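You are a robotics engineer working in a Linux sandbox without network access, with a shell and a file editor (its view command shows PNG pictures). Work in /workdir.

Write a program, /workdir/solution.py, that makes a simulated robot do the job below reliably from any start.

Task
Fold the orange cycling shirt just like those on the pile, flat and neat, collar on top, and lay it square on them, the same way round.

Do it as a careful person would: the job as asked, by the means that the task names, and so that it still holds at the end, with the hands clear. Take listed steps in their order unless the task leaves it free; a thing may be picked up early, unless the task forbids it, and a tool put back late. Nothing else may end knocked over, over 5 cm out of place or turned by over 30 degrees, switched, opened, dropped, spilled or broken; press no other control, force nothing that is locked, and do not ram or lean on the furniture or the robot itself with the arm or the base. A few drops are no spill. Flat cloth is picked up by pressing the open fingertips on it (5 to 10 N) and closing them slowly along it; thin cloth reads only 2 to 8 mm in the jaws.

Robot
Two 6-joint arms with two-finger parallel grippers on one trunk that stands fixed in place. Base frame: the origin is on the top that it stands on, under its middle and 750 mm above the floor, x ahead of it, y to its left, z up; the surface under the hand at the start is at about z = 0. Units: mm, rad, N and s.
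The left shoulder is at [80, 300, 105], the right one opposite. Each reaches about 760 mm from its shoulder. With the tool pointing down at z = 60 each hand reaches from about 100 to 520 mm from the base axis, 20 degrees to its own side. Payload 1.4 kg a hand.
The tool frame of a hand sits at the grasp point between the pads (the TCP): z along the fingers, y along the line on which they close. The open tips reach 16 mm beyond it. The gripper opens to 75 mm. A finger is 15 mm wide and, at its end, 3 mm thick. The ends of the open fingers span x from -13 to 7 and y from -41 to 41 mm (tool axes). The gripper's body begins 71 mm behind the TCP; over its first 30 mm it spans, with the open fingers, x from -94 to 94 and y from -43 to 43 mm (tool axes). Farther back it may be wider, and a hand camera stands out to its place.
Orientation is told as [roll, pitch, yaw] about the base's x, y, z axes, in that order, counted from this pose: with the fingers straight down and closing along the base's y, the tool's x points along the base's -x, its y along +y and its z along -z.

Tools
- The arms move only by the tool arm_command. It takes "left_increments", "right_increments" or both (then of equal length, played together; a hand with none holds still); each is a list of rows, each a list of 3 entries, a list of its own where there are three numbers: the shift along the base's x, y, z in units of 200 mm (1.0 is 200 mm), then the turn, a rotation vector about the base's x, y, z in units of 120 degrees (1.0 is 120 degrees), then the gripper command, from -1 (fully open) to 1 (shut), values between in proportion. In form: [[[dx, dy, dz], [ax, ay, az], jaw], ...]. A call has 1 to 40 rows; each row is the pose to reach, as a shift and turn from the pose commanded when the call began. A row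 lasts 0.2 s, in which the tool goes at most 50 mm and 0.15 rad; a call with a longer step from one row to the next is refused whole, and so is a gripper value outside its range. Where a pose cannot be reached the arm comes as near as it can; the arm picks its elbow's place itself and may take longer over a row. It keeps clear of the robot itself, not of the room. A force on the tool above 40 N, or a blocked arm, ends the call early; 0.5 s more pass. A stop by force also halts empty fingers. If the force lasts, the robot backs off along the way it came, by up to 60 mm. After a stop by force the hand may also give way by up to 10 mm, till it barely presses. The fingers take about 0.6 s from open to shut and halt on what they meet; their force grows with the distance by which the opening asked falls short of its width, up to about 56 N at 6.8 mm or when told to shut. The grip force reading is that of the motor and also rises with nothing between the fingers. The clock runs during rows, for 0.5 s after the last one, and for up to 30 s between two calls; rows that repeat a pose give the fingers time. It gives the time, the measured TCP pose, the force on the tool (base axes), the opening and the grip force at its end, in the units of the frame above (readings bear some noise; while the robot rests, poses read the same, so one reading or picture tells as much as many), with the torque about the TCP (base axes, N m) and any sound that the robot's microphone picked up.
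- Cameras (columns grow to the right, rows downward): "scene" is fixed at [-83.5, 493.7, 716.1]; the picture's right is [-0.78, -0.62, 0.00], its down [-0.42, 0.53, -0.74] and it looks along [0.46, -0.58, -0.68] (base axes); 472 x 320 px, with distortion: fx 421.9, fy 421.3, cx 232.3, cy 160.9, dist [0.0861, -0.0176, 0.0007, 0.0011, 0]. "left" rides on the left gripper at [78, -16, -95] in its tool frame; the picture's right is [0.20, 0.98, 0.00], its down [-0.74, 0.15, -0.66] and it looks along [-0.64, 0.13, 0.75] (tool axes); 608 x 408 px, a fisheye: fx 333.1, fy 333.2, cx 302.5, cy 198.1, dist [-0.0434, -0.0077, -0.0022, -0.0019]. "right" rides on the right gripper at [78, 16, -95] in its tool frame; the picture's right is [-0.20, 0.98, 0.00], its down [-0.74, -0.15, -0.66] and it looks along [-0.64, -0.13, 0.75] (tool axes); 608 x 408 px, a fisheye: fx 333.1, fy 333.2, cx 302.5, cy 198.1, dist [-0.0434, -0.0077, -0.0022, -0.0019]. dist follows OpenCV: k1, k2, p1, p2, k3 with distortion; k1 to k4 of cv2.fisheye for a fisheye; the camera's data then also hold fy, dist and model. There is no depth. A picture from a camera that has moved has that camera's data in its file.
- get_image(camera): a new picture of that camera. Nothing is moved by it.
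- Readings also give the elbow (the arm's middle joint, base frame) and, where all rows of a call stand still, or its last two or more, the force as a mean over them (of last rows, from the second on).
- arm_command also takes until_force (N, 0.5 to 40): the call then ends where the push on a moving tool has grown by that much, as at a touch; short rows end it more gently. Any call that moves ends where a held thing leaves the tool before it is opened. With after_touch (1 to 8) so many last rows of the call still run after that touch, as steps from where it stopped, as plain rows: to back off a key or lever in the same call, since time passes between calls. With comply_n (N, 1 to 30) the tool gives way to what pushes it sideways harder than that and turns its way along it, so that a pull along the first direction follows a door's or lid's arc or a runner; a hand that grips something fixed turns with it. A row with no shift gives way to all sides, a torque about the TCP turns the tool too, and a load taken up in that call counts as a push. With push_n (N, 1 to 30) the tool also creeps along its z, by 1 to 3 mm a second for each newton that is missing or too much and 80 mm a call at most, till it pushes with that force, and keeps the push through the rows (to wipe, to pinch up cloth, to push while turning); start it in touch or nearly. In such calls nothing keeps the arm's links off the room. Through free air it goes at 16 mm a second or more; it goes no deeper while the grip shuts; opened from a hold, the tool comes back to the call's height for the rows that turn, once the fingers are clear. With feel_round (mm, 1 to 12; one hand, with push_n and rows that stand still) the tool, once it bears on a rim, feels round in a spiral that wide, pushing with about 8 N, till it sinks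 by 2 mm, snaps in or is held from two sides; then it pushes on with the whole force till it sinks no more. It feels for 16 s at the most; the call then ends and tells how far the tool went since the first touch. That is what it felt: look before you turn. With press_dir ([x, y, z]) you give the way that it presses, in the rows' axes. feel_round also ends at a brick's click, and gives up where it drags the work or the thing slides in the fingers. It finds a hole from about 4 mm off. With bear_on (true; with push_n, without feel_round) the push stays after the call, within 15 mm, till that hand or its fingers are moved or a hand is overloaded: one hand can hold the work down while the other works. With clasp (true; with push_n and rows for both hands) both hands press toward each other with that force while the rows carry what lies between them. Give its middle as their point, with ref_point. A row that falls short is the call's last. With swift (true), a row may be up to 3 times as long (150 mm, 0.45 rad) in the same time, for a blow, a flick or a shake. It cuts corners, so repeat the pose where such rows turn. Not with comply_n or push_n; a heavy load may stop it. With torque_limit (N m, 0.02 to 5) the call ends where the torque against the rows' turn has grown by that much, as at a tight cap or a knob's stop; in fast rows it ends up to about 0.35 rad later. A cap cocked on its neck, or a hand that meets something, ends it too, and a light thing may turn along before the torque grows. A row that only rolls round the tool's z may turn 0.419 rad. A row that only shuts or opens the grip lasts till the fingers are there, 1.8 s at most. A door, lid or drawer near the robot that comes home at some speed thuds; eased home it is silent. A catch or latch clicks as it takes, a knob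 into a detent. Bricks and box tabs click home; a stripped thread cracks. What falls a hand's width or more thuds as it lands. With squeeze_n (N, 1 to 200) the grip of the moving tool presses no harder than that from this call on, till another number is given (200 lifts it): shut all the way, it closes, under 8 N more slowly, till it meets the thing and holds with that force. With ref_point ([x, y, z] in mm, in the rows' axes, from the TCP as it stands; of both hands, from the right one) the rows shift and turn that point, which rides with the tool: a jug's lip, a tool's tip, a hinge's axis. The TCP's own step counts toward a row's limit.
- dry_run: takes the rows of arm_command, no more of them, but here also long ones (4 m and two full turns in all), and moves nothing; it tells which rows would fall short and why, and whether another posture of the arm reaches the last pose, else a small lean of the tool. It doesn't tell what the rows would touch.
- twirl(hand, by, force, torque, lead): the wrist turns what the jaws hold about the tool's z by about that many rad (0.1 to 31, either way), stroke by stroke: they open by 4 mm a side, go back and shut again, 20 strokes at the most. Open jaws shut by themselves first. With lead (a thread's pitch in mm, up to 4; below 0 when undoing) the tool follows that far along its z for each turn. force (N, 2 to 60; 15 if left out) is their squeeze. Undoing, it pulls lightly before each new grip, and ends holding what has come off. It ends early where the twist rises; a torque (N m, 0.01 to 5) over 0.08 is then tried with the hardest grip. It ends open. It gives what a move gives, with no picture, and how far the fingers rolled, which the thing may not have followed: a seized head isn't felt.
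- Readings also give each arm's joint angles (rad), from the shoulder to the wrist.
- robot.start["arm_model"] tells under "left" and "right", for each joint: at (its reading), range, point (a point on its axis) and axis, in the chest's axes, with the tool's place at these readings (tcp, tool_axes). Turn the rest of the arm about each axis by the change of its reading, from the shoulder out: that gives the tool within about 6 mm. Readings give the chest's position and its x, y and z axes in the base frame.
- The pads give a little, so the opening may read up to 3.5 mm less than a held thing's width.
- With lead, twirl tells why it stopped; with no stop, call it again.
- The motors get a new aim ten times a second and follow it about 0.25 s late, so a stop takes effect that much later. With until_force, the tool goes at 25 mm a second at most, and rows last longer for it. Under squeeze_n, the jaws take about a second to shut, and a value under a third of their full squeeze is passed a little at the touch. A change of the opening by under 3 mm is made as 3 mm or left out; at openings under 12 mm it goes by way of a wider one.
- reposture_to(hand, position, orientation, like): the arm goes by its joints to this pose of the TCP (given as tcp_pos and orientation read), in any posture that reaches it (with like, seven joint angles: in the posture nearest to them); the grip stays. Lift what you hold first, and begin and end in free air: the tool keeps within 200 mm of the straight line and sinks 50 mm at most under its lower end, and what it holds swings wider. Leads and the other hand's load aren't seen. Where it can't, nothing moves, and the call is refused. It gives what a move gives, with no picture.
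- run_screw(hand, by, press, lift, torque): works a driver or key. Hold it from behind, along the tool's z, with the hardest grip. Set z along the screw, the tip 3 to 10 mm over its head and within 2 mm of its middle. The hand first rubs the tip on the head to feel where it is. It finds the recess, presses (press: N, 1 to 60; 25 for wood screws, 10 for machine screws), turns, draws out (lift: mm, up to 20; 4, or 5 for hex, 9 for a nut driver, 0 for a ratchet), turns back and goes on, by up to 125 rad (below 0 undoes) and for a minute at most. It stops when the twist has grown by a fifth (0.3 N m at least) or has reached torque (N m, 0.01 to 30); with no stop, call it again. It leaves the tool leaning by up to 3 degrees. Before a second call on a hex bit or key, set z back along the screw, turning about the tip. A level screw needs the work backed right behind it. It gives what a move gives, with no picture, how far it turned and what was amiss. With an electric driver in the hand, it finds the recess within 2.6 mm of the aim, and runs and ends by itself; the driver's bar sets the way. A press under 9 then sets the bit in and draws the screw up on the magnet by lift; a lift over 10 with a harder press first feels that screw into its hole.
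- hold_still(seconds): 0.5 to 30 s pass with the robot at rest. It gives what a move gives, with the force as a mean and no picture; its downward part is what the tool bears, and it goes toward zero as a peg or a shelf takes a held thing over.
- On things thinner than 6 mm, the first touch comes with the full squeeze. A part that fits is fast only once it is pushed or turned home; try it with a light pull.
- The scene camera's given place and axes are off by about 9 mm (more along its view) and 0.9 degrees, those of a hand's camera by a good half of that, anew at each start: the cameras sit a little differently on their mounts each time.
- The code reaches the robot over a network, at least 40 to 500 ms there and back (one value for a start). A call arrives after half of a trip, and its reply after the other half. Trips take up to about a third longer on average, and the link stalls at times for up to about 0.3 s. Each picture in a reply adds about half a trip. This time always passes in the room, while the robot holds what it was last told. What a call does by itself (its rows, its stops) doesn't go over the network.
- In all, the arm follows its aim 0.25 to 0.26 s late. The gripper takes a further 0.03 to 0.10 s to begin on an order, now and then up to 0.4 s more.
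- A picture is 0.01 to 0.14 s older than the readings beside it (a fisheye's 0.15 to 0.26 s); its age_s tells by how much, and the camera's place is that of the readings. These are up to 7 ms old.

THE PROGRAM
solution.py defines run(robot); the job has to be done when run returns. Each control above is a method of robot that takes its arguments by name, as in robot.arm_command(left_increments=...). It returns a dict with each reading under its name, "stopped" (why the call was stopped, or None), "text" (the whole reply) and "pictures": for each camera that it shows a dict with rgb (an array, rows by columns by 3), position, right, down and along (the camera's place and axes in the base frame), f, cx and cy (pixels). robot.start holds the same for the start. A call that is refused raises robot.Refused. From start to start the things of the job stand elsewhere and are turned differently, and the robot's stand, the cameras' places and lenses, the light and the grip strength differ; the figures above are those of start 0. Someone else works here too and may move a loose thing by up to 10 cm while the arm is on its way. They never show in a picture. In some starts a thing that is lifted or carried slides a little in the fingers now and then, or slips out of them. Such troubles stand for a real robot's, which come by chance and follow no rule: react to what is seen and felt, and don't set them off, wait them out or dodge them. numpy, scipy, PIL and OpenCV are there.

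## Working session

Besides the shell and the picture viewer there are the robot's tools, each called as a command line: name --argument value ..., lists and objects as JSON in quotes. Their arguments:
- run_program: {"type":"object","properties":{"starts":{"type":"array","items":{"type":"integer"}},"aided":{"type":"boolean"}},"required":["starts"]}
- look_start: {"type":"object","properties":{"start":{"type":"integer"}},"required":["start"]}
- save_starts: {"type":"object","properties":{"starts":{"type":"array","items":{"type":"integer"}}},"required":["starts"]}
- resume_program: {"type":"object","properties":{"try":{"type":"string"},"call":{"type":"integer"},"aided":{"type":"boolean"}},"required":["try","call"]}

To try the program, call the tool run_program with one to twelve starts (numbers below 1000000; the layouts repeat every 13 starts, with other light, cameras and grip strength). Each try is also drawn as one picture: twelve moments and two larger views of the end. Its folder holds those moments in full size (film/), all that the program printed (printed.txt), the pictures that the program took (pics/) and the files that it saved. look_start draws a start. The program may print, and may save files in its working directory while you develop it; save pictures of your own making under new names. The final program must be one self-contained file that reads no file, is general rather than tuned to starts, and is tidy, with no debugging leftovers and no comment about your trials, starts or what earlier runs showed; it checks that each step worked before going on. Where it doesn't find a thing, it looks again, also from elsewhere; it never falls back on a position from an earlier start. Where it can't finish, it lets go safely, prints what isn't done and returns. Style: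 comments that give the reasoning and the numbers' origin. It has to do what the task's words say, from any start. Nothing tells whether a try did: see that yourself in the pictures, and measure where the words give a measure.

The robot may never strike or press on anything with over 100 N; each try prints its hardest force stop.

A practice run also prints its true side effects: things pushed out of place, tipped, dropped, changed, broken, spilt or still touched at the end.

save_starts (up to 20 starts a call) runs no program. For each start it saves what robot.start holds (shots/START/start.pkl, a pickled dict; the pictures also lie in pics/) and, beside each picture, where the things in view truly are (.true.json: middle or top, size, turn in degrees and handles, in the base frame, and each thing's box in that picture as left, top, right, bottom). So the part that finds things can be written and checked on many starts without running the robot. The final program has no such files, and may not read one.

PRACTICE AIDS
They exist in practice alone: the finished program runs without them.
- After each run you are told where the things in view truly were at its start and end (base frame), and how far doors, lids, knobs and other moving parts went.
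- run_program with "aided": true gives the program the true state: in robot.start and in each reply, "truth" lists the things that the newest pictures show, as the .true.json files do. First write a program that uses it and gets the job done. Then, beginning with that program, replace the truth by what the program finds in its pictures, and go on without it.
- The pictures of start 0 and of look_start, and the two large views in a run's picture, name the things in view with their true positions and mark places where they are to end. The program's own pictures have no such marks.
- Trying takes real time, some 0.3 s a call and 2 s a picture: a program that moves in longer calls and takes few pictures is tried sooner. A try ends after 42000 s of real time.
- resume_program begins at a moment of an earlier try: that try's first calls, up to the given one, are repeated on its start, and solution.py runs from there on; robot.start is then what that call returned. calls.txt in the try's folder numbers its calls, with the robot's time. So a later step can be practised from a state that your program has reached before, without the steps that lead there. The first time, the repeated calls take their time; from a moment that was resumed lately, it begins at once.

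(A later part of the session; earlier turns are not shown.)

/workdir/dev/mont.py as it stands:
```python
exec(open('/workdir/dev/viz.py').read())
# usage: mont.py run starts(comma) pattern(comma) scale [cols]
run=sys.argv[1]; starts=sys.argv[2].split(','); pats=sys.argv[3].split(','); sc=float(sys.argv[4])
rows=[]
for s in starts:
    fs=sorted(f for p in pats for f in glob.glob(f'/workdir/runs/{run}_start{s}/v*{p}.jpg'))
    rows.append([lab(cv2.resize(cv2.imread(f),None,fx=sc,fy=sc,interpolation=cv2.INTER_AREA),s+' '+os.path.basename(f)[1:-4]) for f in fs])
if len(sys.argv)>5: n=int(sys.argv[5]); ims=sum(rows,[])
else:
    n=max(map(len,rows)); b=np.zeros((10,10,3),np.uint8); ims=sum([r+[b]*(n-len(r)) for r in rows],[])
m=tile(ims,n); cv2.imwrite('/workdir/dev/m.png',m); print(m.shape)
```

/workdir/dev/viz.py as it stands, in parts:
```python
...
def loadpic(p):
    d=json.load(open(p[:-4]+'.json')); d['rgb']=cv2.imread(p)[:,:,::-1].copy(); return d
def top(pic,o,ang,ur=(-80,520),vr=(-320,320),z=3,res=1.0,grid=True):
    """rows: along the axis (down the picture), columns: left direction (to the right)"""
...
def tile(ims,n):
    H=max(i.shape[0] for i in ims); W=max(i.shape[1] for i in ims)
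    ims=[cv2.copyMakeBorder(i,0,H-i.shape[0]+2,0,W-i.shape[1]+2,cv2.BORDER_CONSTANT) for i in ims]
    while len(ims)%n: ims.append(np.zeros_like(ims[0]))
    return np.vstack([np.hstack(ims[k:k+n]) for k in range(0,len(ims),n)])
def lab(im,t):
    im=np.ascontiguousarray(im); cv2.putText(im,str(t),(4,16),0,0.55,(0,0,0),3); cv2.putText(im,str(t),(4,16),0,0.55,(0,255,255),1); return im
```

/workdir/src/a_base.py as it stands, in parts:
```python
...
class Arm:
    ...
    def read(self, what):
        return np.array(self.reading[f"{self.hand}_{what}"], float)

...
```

View /workdir/dev/m.png

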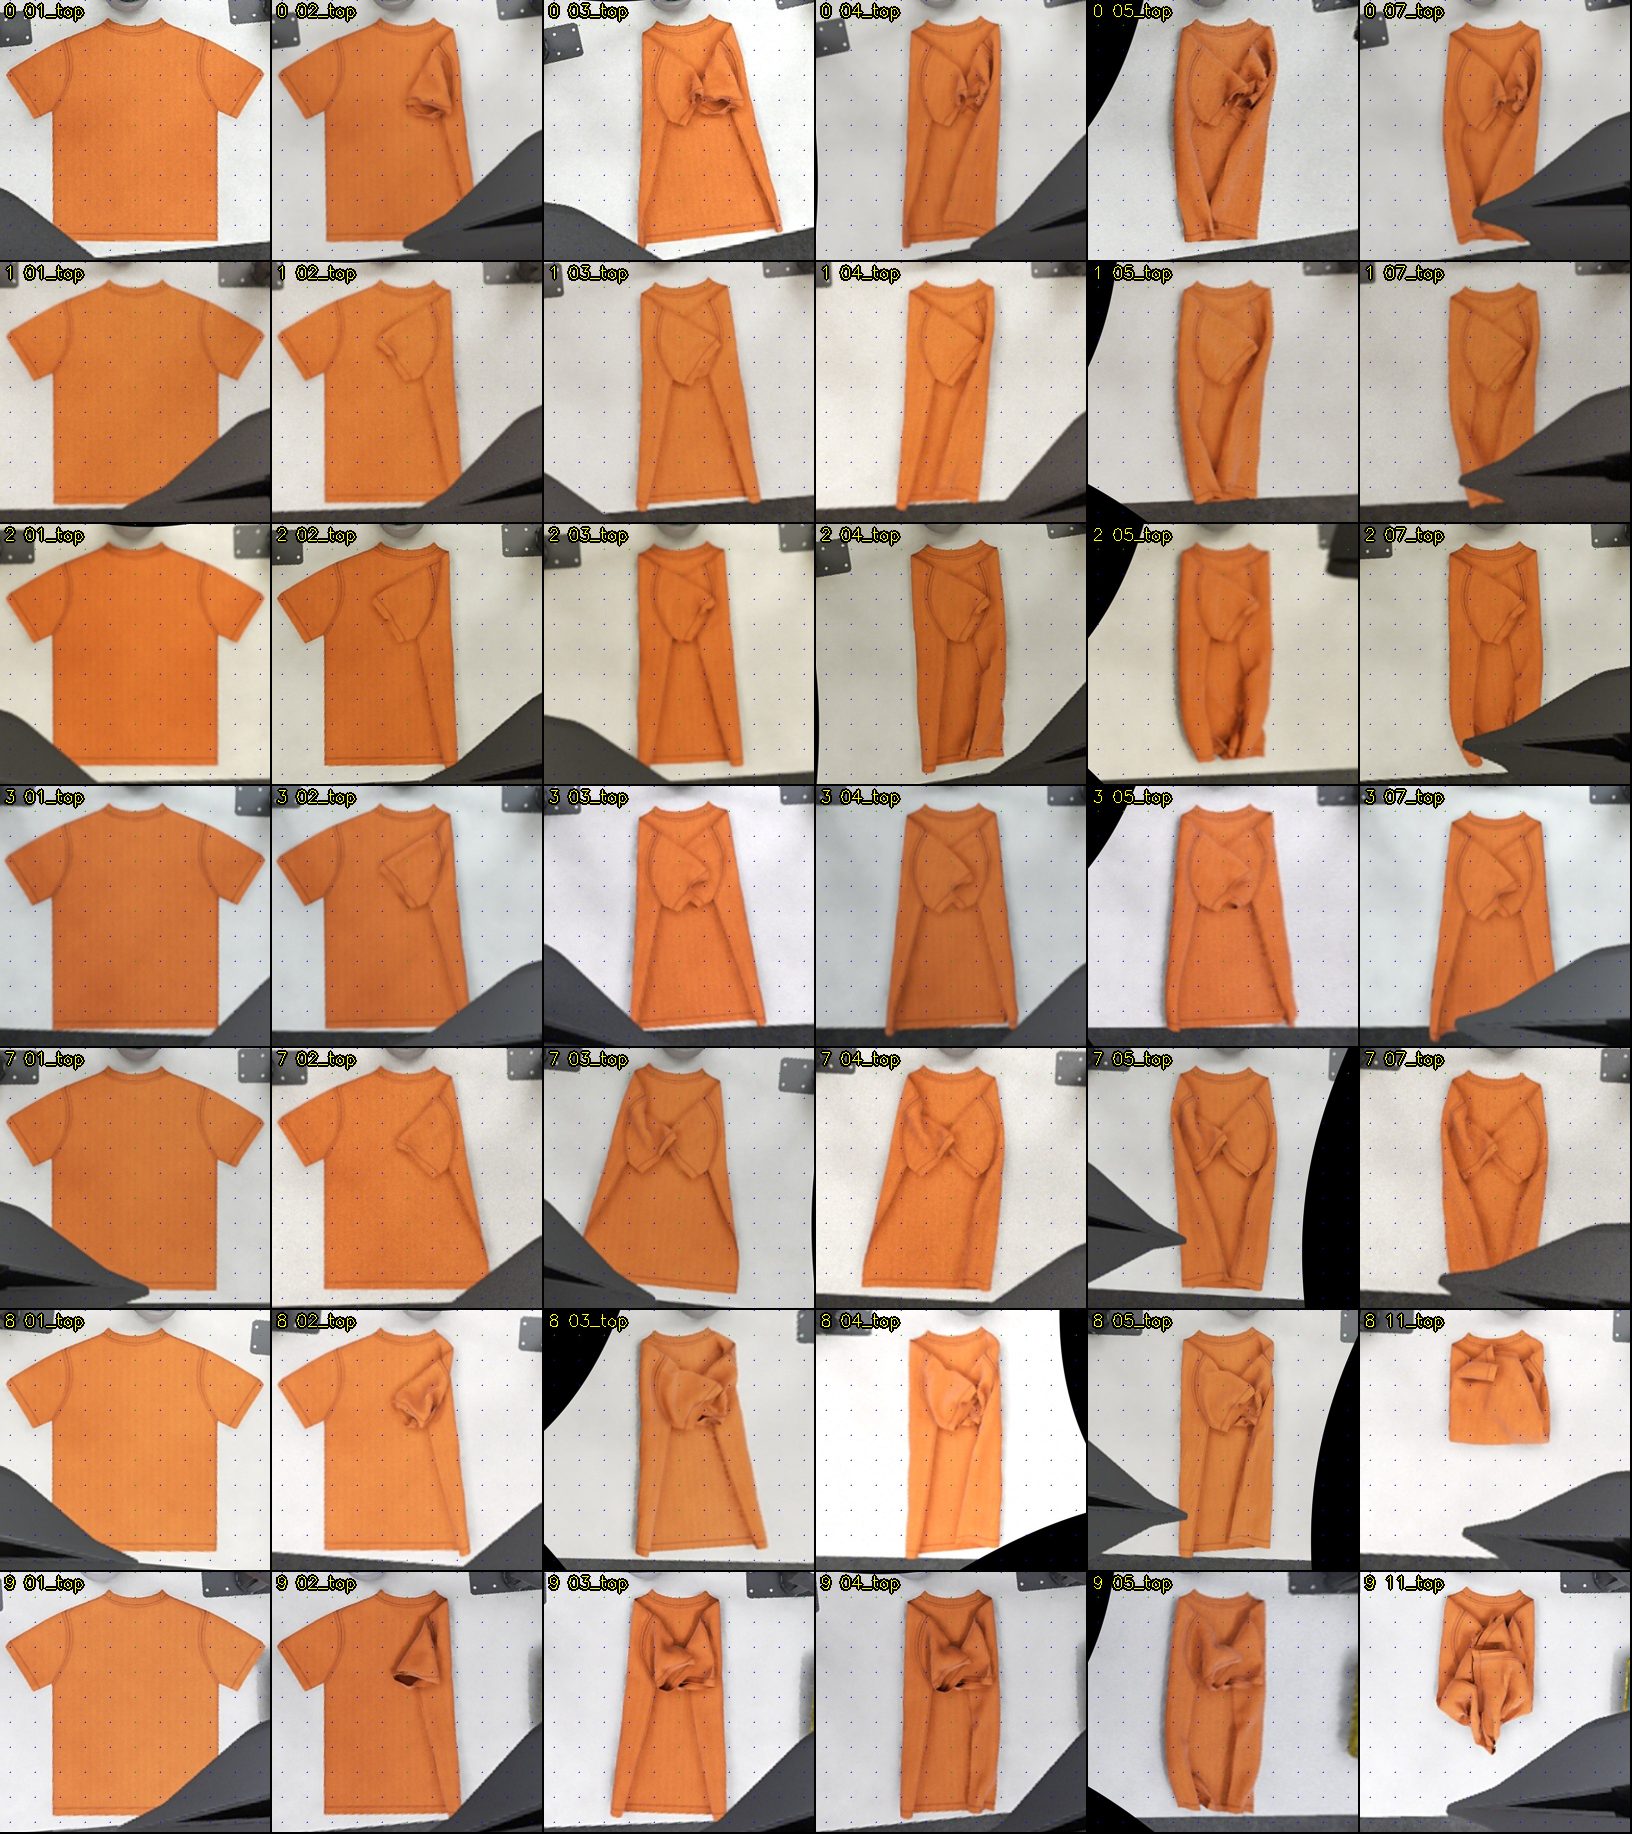

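```bash
cd /workdir && python3 dev/mont.py 006 4,5,6,10,11 top 0.45; for s in 1 2 3 7 8 9 4 5 6 10 11; do echo "-- $s"; grep -E "push_n|FAILED|DRAG" runs/006_start$s/log.txt | sed -E 's/ q .*//; s/ +/ /g' | cut -c1-120; done
```

```text
(1180, 1715, 3)
-- 1
 t=38.0 l n=8 tip [228. 251. -0.] err [5. 7. 4.] lean 11 hd 56 F [1.5 2.4 8.3] gap 1.7
 t=58.3 r n=8 tip [ 211. -181. -2.] err [ 3. -3. 5.] lean 1 hd 119 F [ 2.1 -0.8 7.7] gap 2.2
 t=79.0 l n=8 tip [525. 125. -0.] err [6. 6. 9.] lean 11 hd 63 F [-2.5 2.1 6.2] gap 1.4
 t=98.4 r n=8 tip [520. -84. 0.] err [ 6. -4. 5.] lean 13 hd 109 F [-1.5 -1.3 5.4] gap 1.4
 t=116.8 r n=8 tip [516. 0. 2.] err [16. 6. 6.] lean 29 hd 171 F [5.7 0.6 6.7] gap 0.0
FAILED fold_in_half
 t=137.4 l n=8 tip [429. 8. -1.] err [24. -9. 7.] lean 6 hd 171 F [ 4.8 -2.1 5.8] gap 5.3
-- 2
 t=47.6 l n=8 tip [210. 220. 0.] err [3. 5. 3.] lean 12 hd 58 F [2.5 0.4 8.3] gap 1.6
 t=70.5 r n=8 tip [ 199. -220. 1.] err [-2. -8. 5.] lean 17 hd 119 F [4.4 0.6 7.8] gap 1.6
 t=93.7 l n=8 tip [502. 78. -0.] err [4. 5. 8.] lean 10 hd 63 F [-3.2 3.1 5.7] gap 2.0
 t=114.3 r n=8 tip [ 505. -108. -1.] err [ 4. -7. 9.] lean 8 hd 105 F [ 2.8 -0.8 7.2] gap 1.2
 t=134.4 r n=8 tip [493. -15. 1.] err [12. 2. 8.] lean 19 hd 175 F [2.8 0.1 4.7] gap 0.0
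FAILED fold_in_half
 t=157.5 l n=8 tip [423. -11. -1.] err [20. -4. 8.] lean 7 hd -2 F [ 3.4 -2. 6.6] gap 8.4
-- 3
 t=35.8 l n=8 tip [224. 230. -0.] err [2. 5. 5.] lean 8 hd 61 F [-0.2 2.4 7.8] gap 2.7
 t=55.6 r n=8 tip [ 235. -209. -2.] err [ 4. -3. 3.] lean 1 hd 123 F [ 1.8 -2.1 7. ] gap 2.7
 t=74.7 l n=8 tip [522. 135. -1.] err [16. 2. 5.] lean 11 hd 61 F [-4.6 2.9 4.7] gap 0.0
FAILED fold_corner
 t=90.1 r n=8 tip [ 540. -107. 0.] err [ 5. -8. -0.] lean 15 hd 114 F [ 0.5 -0.7 6. ] gap 0.0
FAILED fold_corner
 t=107.6 l n=8 tip [528. 24. 3.] err [17. -8. -3.] lean 29 hd 7 F [-3. 2.6 0.7] gap 0.0
FAILED fold_in_half
-- 7
 t=34.7 l n=8 tip [203. 223. 1.] err [-1. 5. 1.] lean 16 hd 60 F [3.6 0.3 7.5] gap 1.8
 t=52.1 r n=8 tip [ 212. -218. -0.] err [ 2. -2. 4.] lean 11 hd 121 F [ 1.5 -1.1 7.6] gap 1.8
 t=70.0 l n=8 tip [491. 151. -2.] err [2. 7. 1.] lean 1 hd 72 F [ 7.3 -0.2 7.6] gap 2.0
 t=85.9 r n=8 tip [ 509. -135. -1.] err [ 7. -6. 5.] lean 7 hd 116 F [ 2.7 -0.9 7.1] gap 2.0
 t=103.7 l n=8 tip [504. 29. 1.] err [13. -5. 4.] lean 19 hd 6 F [-5.4 4.2 2.1] gap 0.0
FAILED fold_in_half
-- 8
 t=34.9 l n=8 tip [195. 198. -0.] err [-3. 6. 5.] lean 9 hd 66 F [ 3.6 -0.1 7.4] gap 1.4
 t=52.5 r n=8 tip [ 237. -235. -1.] err [ 4. -5. 2.] lean 4 hd 127 F [-0.8 -1.8 7.7] gap 2.6
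 t=71.7 l n=8 tip [496. 126. -1.] err [6. 7. 8.] lean 5 hd 71 F [0.9 0.8 7.6] gap 1.3
 t=89.8 r n=8 tip [ 531. -106. 0.] err [ 7. -9. 3.] lean 13 hd 115 F [-3. -2.5 3.3] gap 0.0
FAILED fold_corner
 t=103.7 r n=8 tip [507. -17. 2.] err [14. 7. 5.] lean 24 hd 178 F [4.3 0. 6.2] gap 2.8
 t=127.0 l n=8 tip [286. -21. -2.] err [13. -2. 9.] lean 3 hd 5 F [ 3.7 -2.4 5.6] gap 2.4
-- 9
 t=33.6 l n=8 tip [227. 276. 0.] err [ 4. 8. -1.] lean 12 hd 55 F [0.1 1.6 6.5] gap 1.4
 t=52.3 r n=8 tip [ 208. -161. -2.] err [ 4. -4. 4.] lean 1 hd 119 F [ 0.6 -3.9 7.9] gap 1.5
 t=72.2 l n=8 tip [513. 133. -1.] err [-2. 6. 3.] lean 7 hd 83 F [ 4.9 -0.8 7.9] gap 3.2
 t=89.0 r n=8 tip [503. -50. 0.] err [11. -6. 5.] lean 13 hd 111 F [ 1.6 -0.5 7.3] gap 1.9
 t=108.6 l n=8 tip [508. 44. 1.] err [10. -6. 1.] lean 19 hd 3 F [ 4.6 -1.3 7.7] gap 1.5
 t=132.7 l n=8 tip [369. 45. -2.] err [15. -1. 3.] lean 3 hd -2 F [ 2.7 -2.2 5.6] gap 2.6
-- 4
 t=33.1 r n=8 tip [ 208. -143. -2.] err [-1. 9. 3.] lean 2 hd 110 F [0.2 1.9 7.9] gap 2.0
 t=54.4 r n=8 tip [ 545. -418. -2.] err [14. -4. 2.] lean 4 hd 173 F [7.5 0.1 5.8] gap 1.6
DRAG [-50.49 0. ]
 t=73.6 r n=5 tip [ 295. -387. 1.] err [10. 5. 1.] lean 2 hd 146 F [3.6 3. 9.2] gap 70.2
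 t=87.2 r n=8 tip [435. -6. -1.] err [-1. 7. 5.] lean 6 hd 124 F [-2.6 0.2 6.6] gap 4.3
 t=106.2 r n=8 tip [ 632. -144. 4.] err [ 9. 5. -2.] lean 37 hd -17 F [ 6.1 -1.6 3.6] gap 0.0
FAILED fold_corner
 t=122.3 r n=8 tip [547. -95. 2.] err [15. 4. 3.] lean 24 hd 55 F [-2.4 1. 2.3] gap 2.3
 t=150.4 r n=8 tip [ 402. -251. -2.] err [6. 8. 3.] lean 2 hd 56 F [2.8 1.9 5.7] gap 3.1
-- 5
 t=29.2 r n=8 tip [ 208. -156. -2.] err [-1. 9. 8.] lean 2 hd 103 F [0.2 3.7 7. ] gap 2.0
 t=50.0 r n=8 tip [ 513. -465. -2.] err [14. -3. 9.] lean 4 hd 166 F [2.3 1.7 6.9] gap 1.8
DRAG [-36.85 0. ]
 t=68.9 r n=5 tip [ 281. -400. 1.] err [8. 3. 6.] lean 2 hd 140 F [1.8 3.3 7.2] gap 70.2
 t=82.2 r n=8 tip [474. -57. -1.] err [-2. 7. 13.] lean 7 hd 120 F [-4.3 -0.9 4.2] gap 2.6
 t=101.0 r n=8 tip [ 624. -194. 4.] err [23. 4. 12.] lean 38 hd 147 F [ 6.5 -1.1 7.3] gap 0.0
FAILED fold_corner
 t=116.2 r n=8 tip [ 567. -139. 2.] err [14. 6. 11.] lean 25 hd 52 F [2.2 2.4 6. ] gap 1.3
-- 6
 t=34.0 r n=8 tip [ 300. -104. -2.] err [ 3. 11. 0.] lean 2 hd 89 F [2.9 3. 7.1] gap 0.0
FAILED fold_sleeve
 t=50.5 r n=8 tip [ 523. -466. -2.] err [13. -4. 1.] lean 4 hd 154 F [ 4.1 -1.8 5.1] gap 1.3
DRAG [-137.74 -38.95]
 t=71.2 r n=13 tip [ 243. -447. 1.] err [11. -2. -1.] lean 2 hd 125 F [3.7 1.8 5.4] gap 70.0
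 t=85.0 r n=8 tip [ 507. -133. -1.] err [ 1. 10. -1.] lean 6 hd 100 F [3.3 3. 7.5] gap 0.0
FAILED fold_corner
 t=101.6 r n=8 tip [ 629. -322. 4.] err [17. 2. 0.] lean 35 hd 135 F [ 6.8 -2.6 4. ] gap 0.0
FAILED fold_corner
 t=118.1 r n=8 tip [ 566. -238. 1.] err [13. 4. -1.] lean 16 hd 39 F [5.8 1.9 6.9] gap 0.0
FAILED fold_in_half
 t=138.6 r n=8 tip [ 569. -266. -2.] err [17. 2. 0.] lean 4 hd -157 F [8.5 2.8 4.1] gap 2.9
-- 10
 t=29.5 r n=8 tip [ 246. -146. -2.] err [-1. 11. 4.] lean 2 hd 98 F [1.3 3. 7.5] gap 1.8
 t=49.9 r n=8 tip [ 517. -484. -2.] err [12. -7. 4.] lean 4 hd 160 F [ 3.8 -0.6 6. ] gap 1.4
DRAG [-79.14 0. ]
 t=68.9 r n=9 tip [ 259. -424. 1.] err [15. 2. 3.] lean 3 hd 132 F [4.2 1.6 7.1] gap 70.0
 t=81.4 r n=8 tip [ 502. -105. -1.] err [-3. 7. 8.] lean 8 hd 110 F [-2.8 -0.1 5.9] gap 2.8
 t=99.3 r n=8 tip [ 628. -245. 3.] err [20. 2. 7.] lean 35 hd 140 F [-5.6 -0.8 4.6] gap 0.0
FAILED fold_corner
 t=114.3 r n=8 tip [ 577. -188. 2.] err [16. 3. 6.] lean 26 hd 43 F [1.7 2.6 5.4] gap 1.5
 t=143.3 r n=8 tip [ 450. -276. -1.] err [14. 5. 5.] lean 5 hd -145 F [2.8 2.3 6.1] gap 3.9
-- 11
 t=27.7 r n=8 tip [ 247. -115. -2.] err [ 1. 12. 5.] lean 3 hd 97 F [1.6 3.7 7.6] gap 1.3
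 t=45.9 r n=8 tip [ 513. -458. -2.] err [13. -5. 5.] lean 3 hd 159 F [ 6. -1.1 6.6] gap 1.6
DRAG [-92.12 -23.14]
 t=63.7 r n=9 tip [ 262. -419. 1.] err [12. 2. 3.] lean 2 hd 133 F [1.9 2.7 7.5] gap 70.1
 t=75.9 r n=8 tip [491. -88. -1.] err [1. 8. 6.] lean 7 hd 108 F [-0.2 1.2 5.7] gap 3.2
 t=93.2 r n=8 tip [ 638. -244. 4.] err [19. 3. 6.] lean 38 hd 140 F [-1.1 -1.7 3.7] gap 0.0
FAILED fold_corner
 t=108.2 r n=8 tip [ 577. -174. -0.] err [11. 3. 5.] lean 12 hd -138 F [3.8 2.1 3.1] gap 1.6
 t=133.3 r n=8 tip [ 476. -262. -1.] err [17. 5. 5.] lean 5 hd -145 F [3.9 2.7 4.5] gap 2.9
```

View /workdir/dev/m.png

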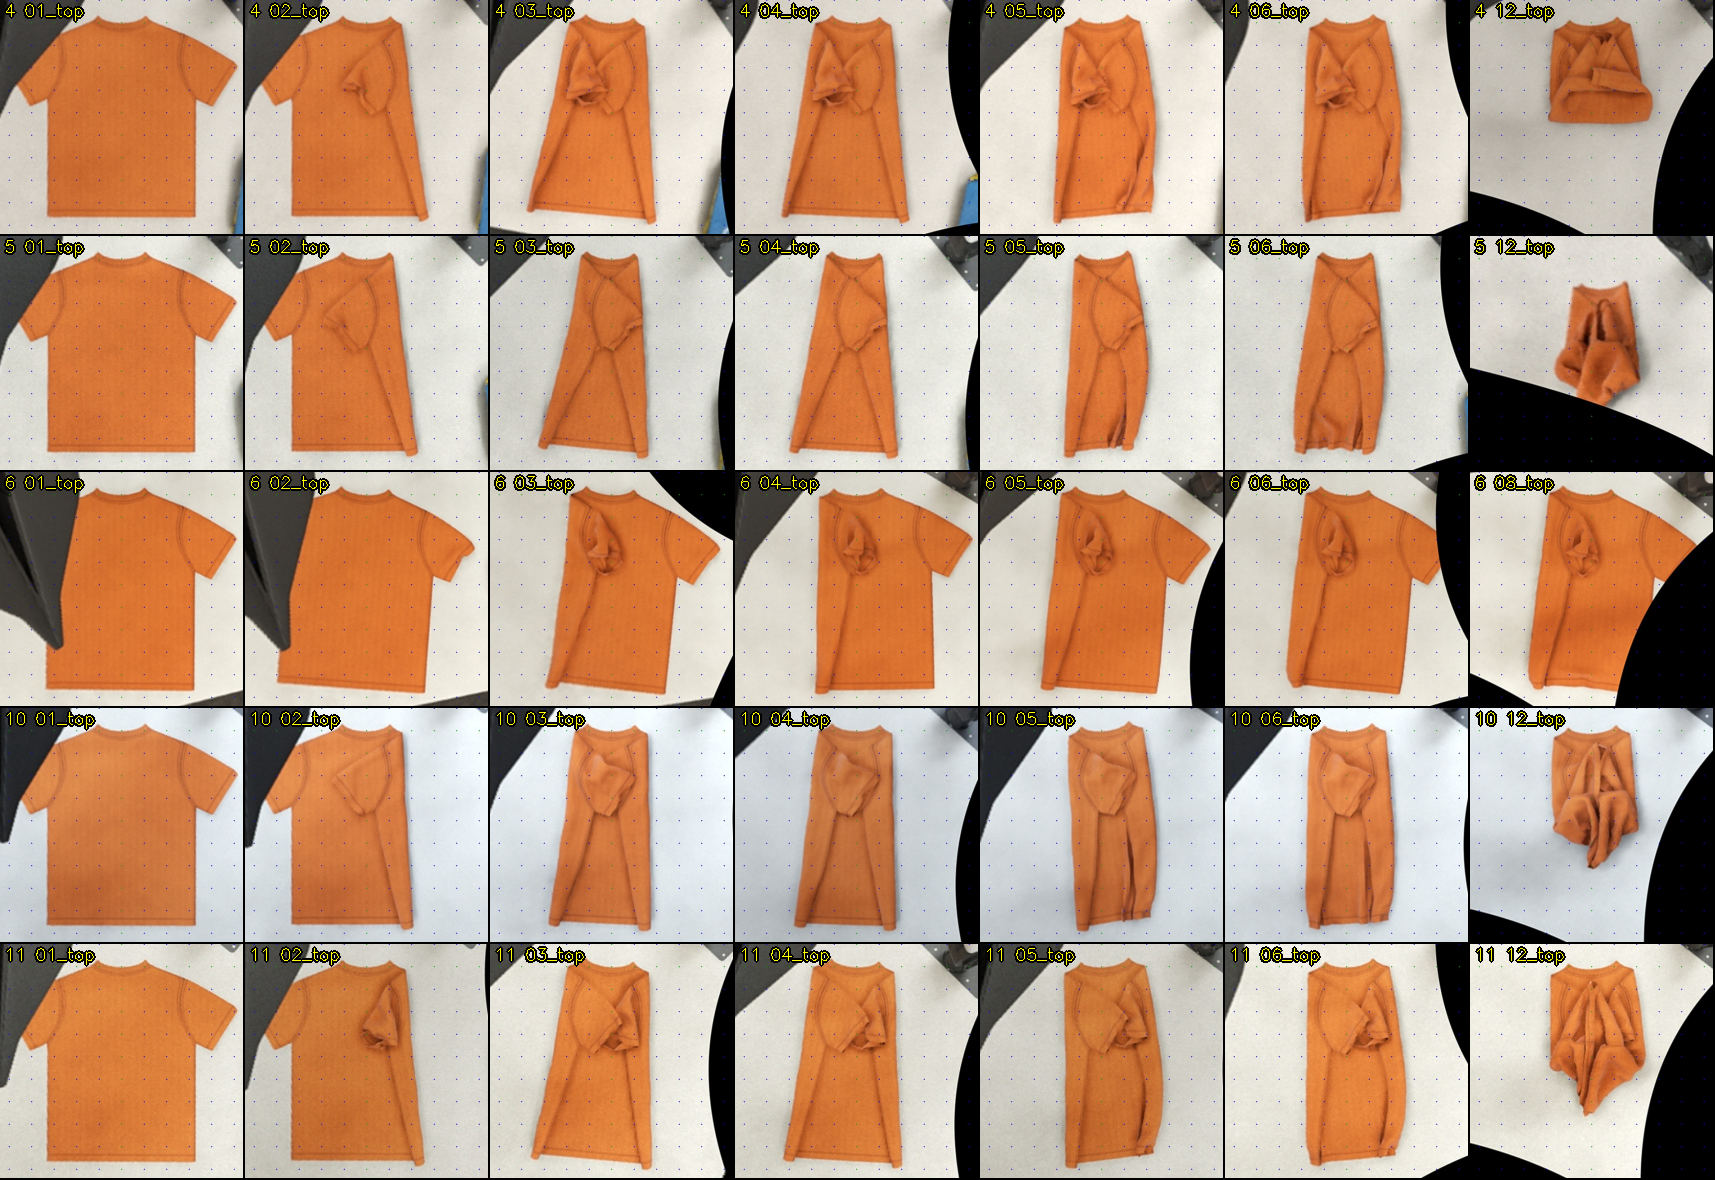

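```bash
cd /workdir && ls runs/006_start8 runs/006_start8/film && python3 dev/mont.py 006 8,4 apex,apexS,laid,laidS,final,hover 0.62 5
```

```text
runs/006_start8:
calls.txt
film
film.png
log.txt
pics
printed.txt
solution.py
v01_top.jpg
v02_top.jpg
v03_top.jpg
v04_top.jpg
v05_top.jpg
v06_hover.jpg
v07_apex.jpg
v08_apexS.jpg
v09_laid.jpg
v10_laidS.jpg
v11_top.jpg
v12_hover.jpg
v13_apex.jpg
v14_apexS.jpg
v15_apex.jpg
v16_apexS.jpg
v17_apex.jpg
v18_apexS.jpg
v19_laid.jpg
v20_laidS.jpg
v21_final.jpg
views.pkl

runs/006_start8/film:
00_0s.png
01_12s.png
02_31s.png
03_44s.png
04_62s.png
05_74s.png
06_91s.png
07_104s.png
08_117s.png
09_131s.png
10_141s.png
11_150s.png
(2124, 1895, 3)
```

View /workdir/dev/m.png

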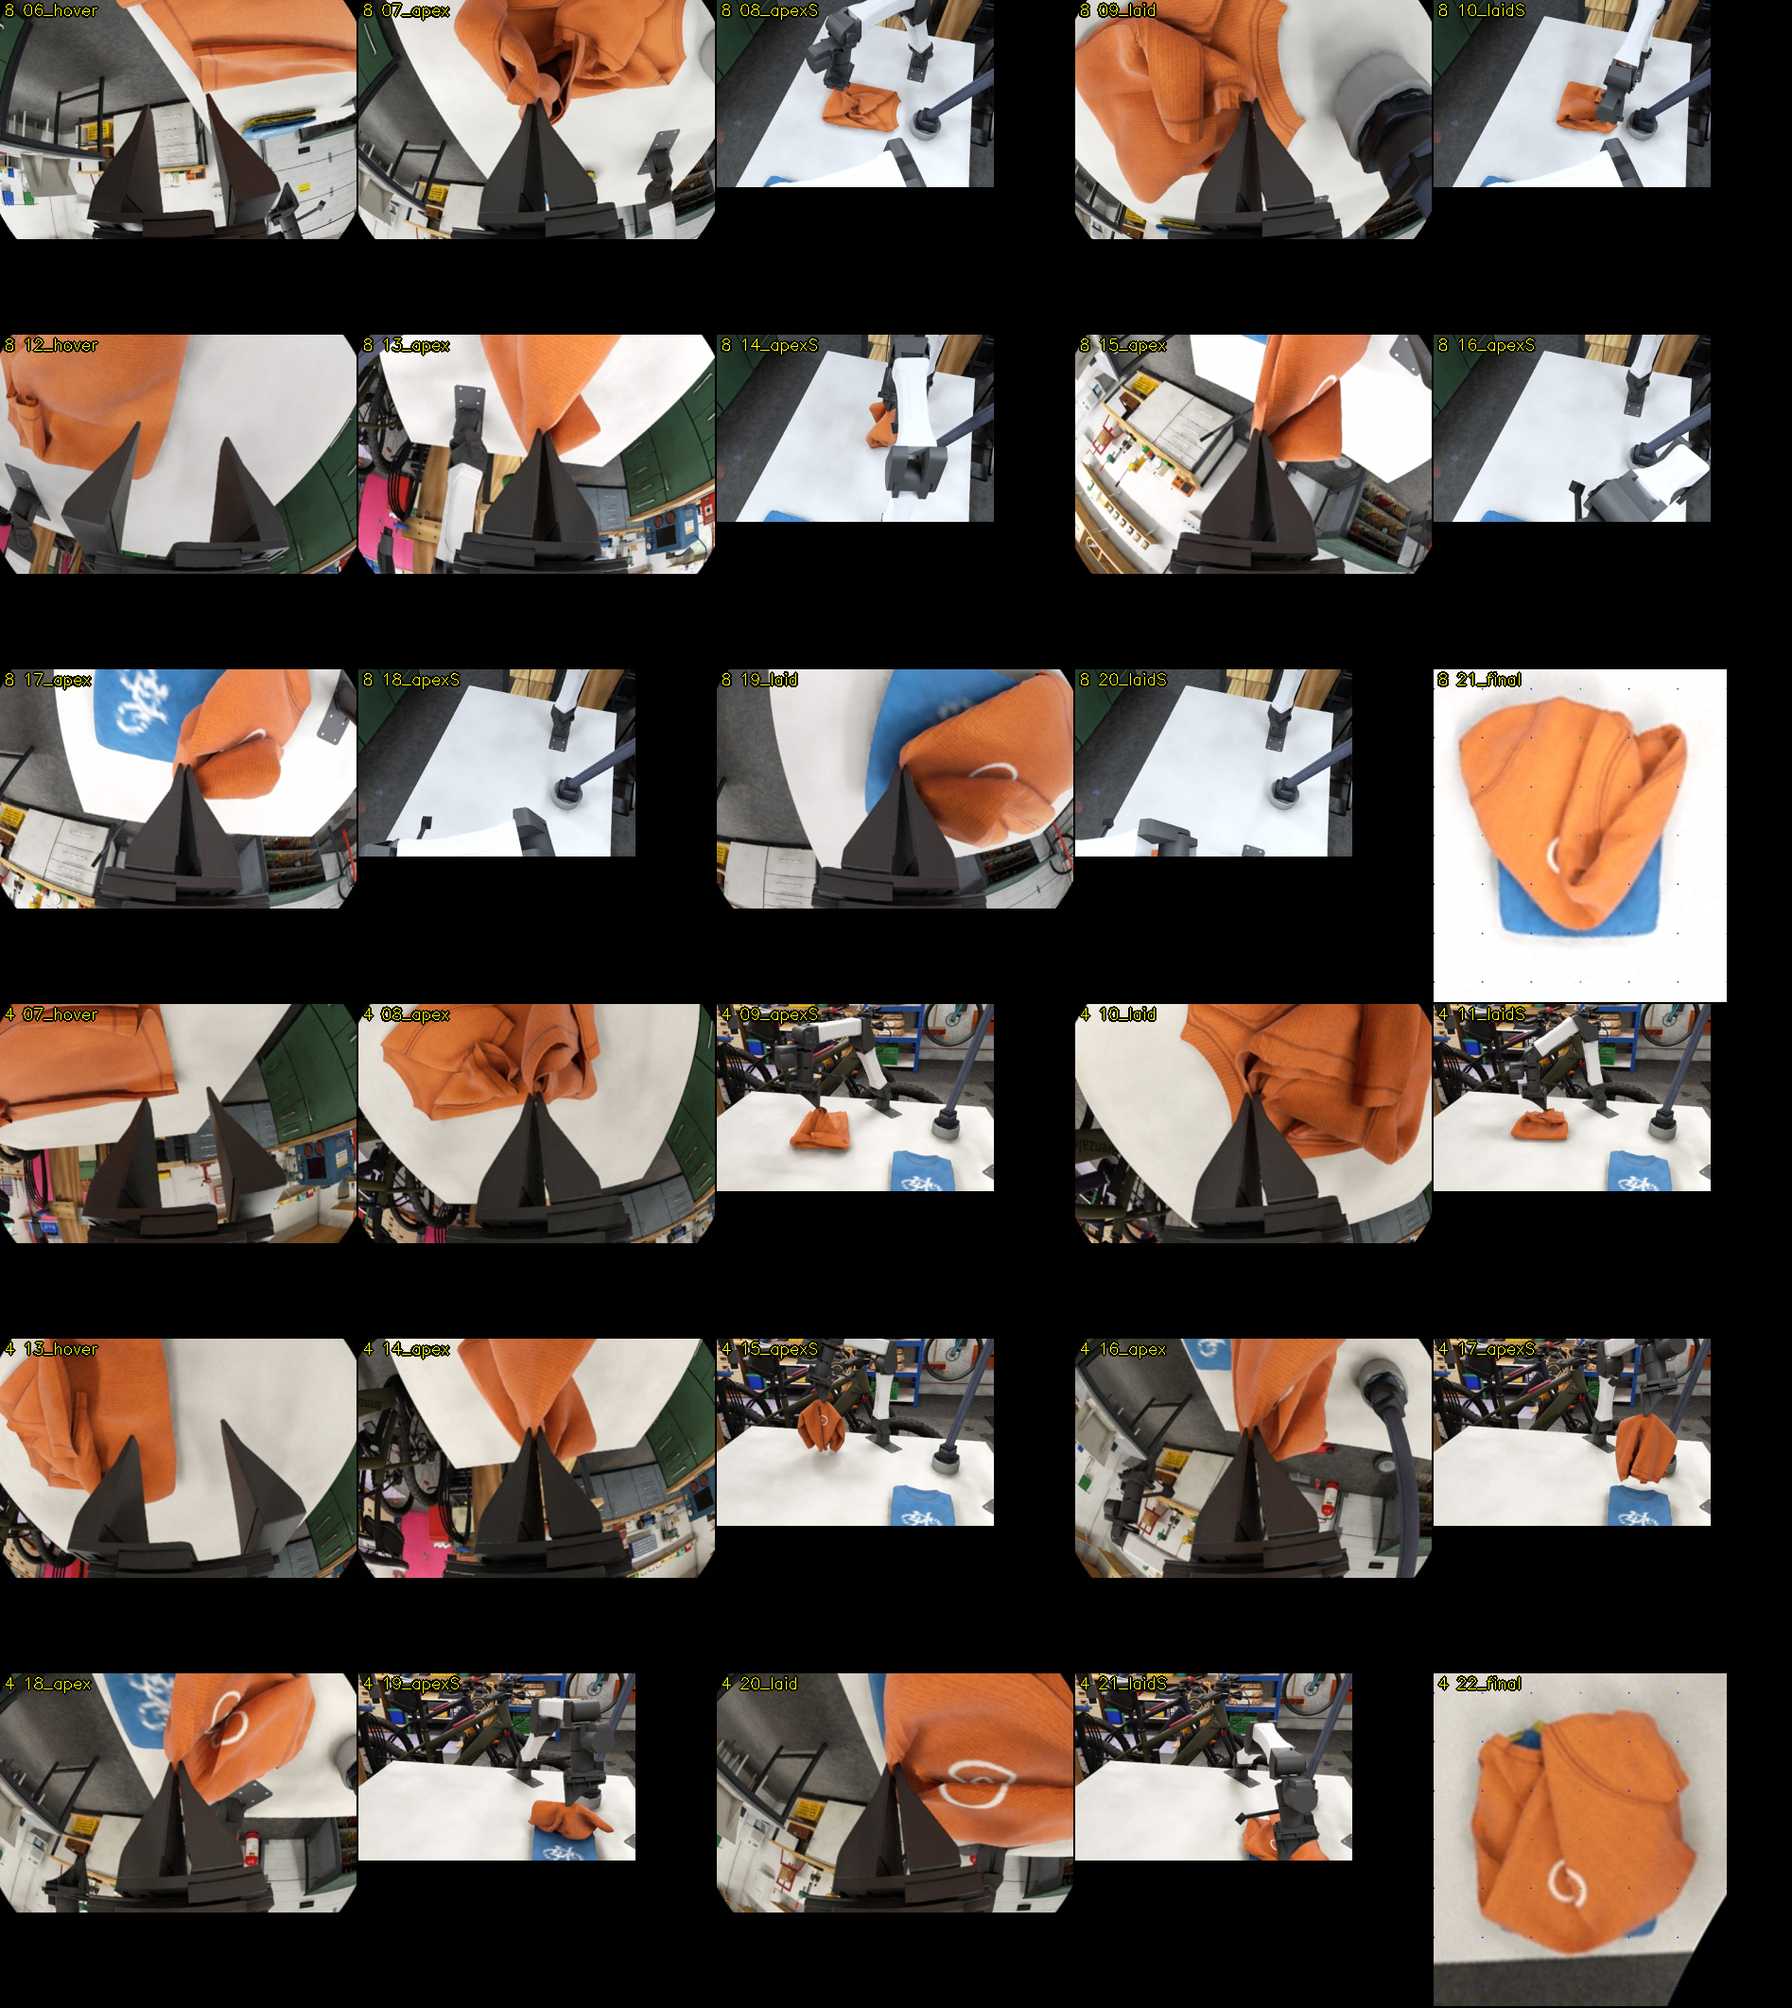

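```bash
cd /workdir && ls runs/006_start4/pics | head -20 && cat > dev/map.py <<'E'
exec(open('/workdir/dev/viz.py').read())
ims=[]
for s in sys.argv[2].split(','):
    fs=sorted(glob.glob(f'/workdir/runs/{sys.argv[1]}_start{s}/pics/*.png'))
    st=[]
    for f in fs:
        if 'scene' in f: continue
        p=loadpic(f)
        if p['position'][2]<330: continue
        im=top(p,np.array([0,0.]),0,(-150,900),(-850,850),0,3.0,False).astype(float)
        m=np.zeros((408,608,3),np.uint8); cv2.circle(m,(302,198),325,(255,255,255),-1); m[140:,170:470]=0
        m=top(dict(p,rgb=m),np.array([0,0.]),0,(-150,900),(-850,850),0,3.0,False)
        im[m<250]=np.nan; st.append(im)
        if len(st)==5: break
    import warnings; warnings.simplefilter('ignore')
    im=np.nan_to_num(np.nanmedian(st,0)).astype(np.uint8)
    for x in range(-100,900,100):
        for y in range(-800,801,100): cv2.circle(im,((y+850)//3,(x+150)//3),2 if x%500==0 and y%500==0 else 1,(255,0,0) if x and y else (0,200,0),-1)
    ims.append(lab(im,s))
cv2.imwrite('/workdir/dev/m.png',tile(ims,2))
E
python3 dev/map.py 006 1,7,8,4,6,11
```

```text
000_left.json
000_left.png
000_right.json
000_right.png
000_scene.json
000_scene.png
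003_right.json
003_right.png
006_right.json
006_right.png
008_right.json
008_right.png
012_left.json
012_left.png
015_left.json
015_left.png
018_right.json
018_right.png
032_right.json
032_right.png
```

View /workdir/dev/m.png

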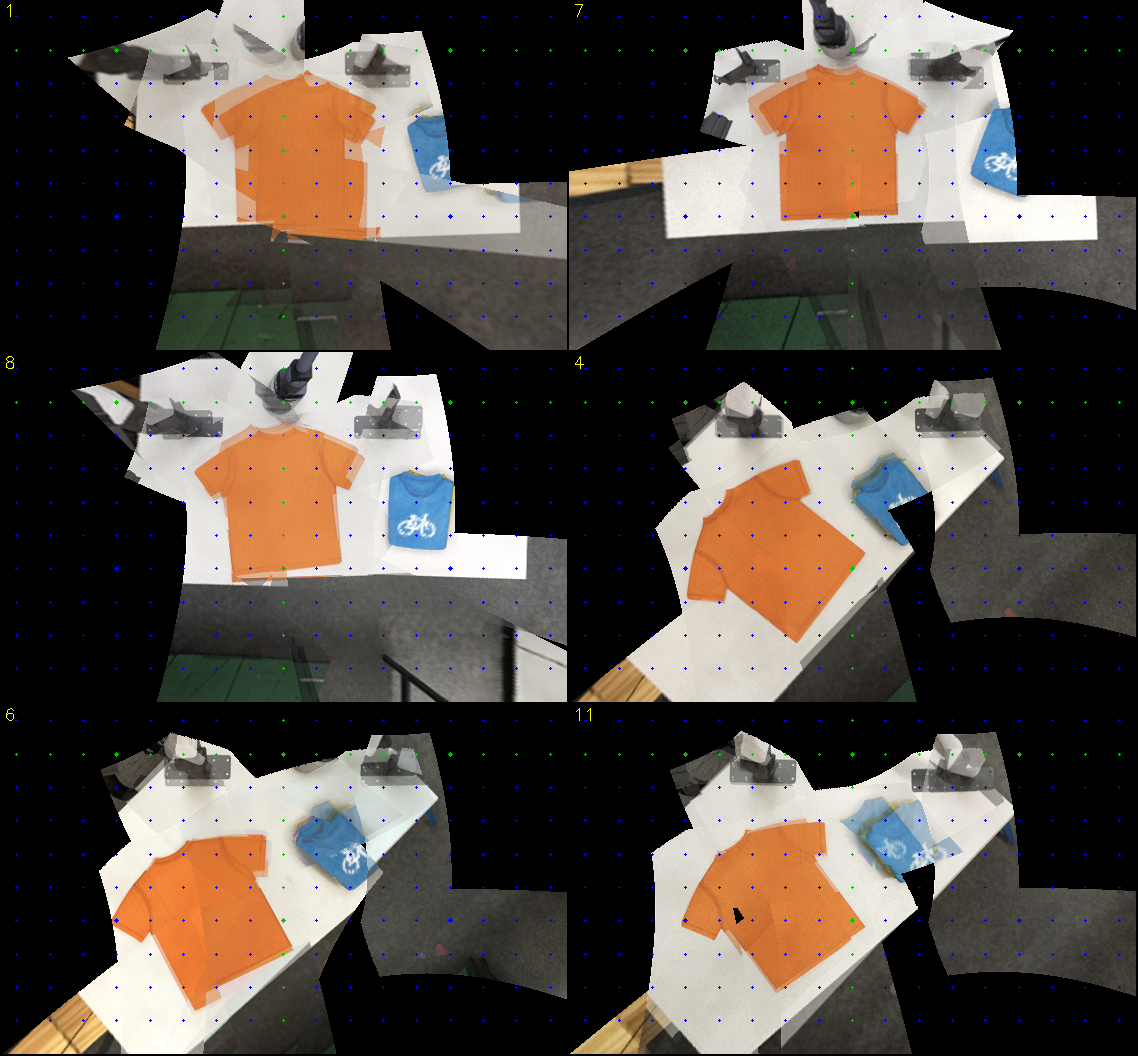

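```bash
cd /workdir && sed -n '1,6p;22,30p' runs/006_start7/calls.txt | cut -c1-260; grep -h -i -m3 "push\|creep\|crept" runs/00[1-4]_start*/printed.txt | cut -c1-400 | head; sed -n 1,16p runs/006_start7/log.txt | cut -c1-170
```

```text
1 1.4 s arm_command
2 3.6 s arm_command
3 3.7 s get_image
4 6.0 s arm_command
5 6.1 s get_image
6 8.4 s arm_command
22 31.1 s arm_command
23 32.5 s arm_command
24 34.7 s arm_command
25 36.0 s arm_command
26 38.2 s arm_command
27 40.2 s arm_command
28 42.0 s arm_command
29 43.5 s arm_command
30 43.5 s get_image
VARIANT {'vh': 160}
== survey
 t=1.4 l n=3 tip [314. 474. 191.] err [-0.  2.  2.] lean 20 hd 124 F [-0.4 -0.3 -0.9] gap 75.0 q [-0.6 -0.   1.5  1.3  1.6 -0. ] swift 
 t=3.6 r n=8 tip [ 361. -209.  439.] err [ 1.  1. -1.] lean 55 hd -142 F [ 0.  -1.6 -2.7] gap 0.0 q [ 0.6 -0.2  1.   1.4  1.9 -1.6] swift 
 t=6.0 r n=6 tip [239. -84. 161.] err [ 1. -2.  3.] lean 7 hd 140 F [ 0.6 -0.1  1. ] gap 0.0 q [ 0.9  0.1  1.5  1.4  1.6 -0. ] swift 
 t=8.4 r n=8 tip [288. -72. 445.] err [ 1. -0. -3.] lean 54 hd 4 F [-0.1  0.2 -2.3] gap 0.0 q [ 0.5 -0.2  1.   1.4  1.3  1.9] swift 
 t=10.4 r n=6 tip [ 314. -474.  191.] err [0. 2. 2.] lean 20 hd 56 F [ 1.3 -1.   1.6] gap 0.0 q [-0.6 -0.   1.5  1.3  1.6  0. ] swift 
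 t=12.2 l n=6 tip [288.  72. 445.] err [ 4. -1. -2.] lean 54 hd 176 F [-0.7  0.  -1.7] gap 0.0 q [ 0.5 -0.1  0.9  1.4  1.3  1.9] swift 
 t=14.6 l n=8 tip [208.  62. 161.] err [-0. -2.  4.] lean 7 hd 32 F [ 0.2 -0.9  0.4] gap 0.0 q [1.  0.1 1.5 1.4 1.6 0. ] swift 
 t=16.7 l n=7 tip [286.  63. 438.] err [-1. -2. -2.] lean 52 hd -87 F [-1.1 -1.8  3.1] gap 0.0 q [ 1.  -0.1  0.9  1.4  1.7 -1.9] swift 
CAL [77. -4.] 0.7 [435. 167.] 0.22 [array([-0.9, -0.2,  1.2,  0.9,  1.4, -3.3]), array([ 1.6, -0.1, -0.4, -1.6, -0. ,  2.6])]
 t=21.6 l n=16 tip [329. 550. 415.] err [-1. -1.  2.] lean 49 hd -100 F [0.6 1.2 2.9] gap 0.0 q [-1.   0.   0.9  1.4  1.3  1.9] swift 
PILE [272. 490.] 338.6 222.0 178.0
 t=24.1 l n=8 tip [314. 474. 191.] err [-1.  0.  3.] lean 20 hd 125 F [-0.5 -0.5  0.1] gap 0.0 q [-0.6 -0.   1.5  1.3  1.6  0. ] swift 
 t=25.9 r n=6 tip [297. -20. 415.] err [ 2. -1. -3.] lean 49 hd 13 F [0.8 0.5 0. ] gap 0.0 q [0.6 0.  0.9 1.4 1.3 1.9] swift 
WATCH right [74. -2.] 1.2 0.83
```

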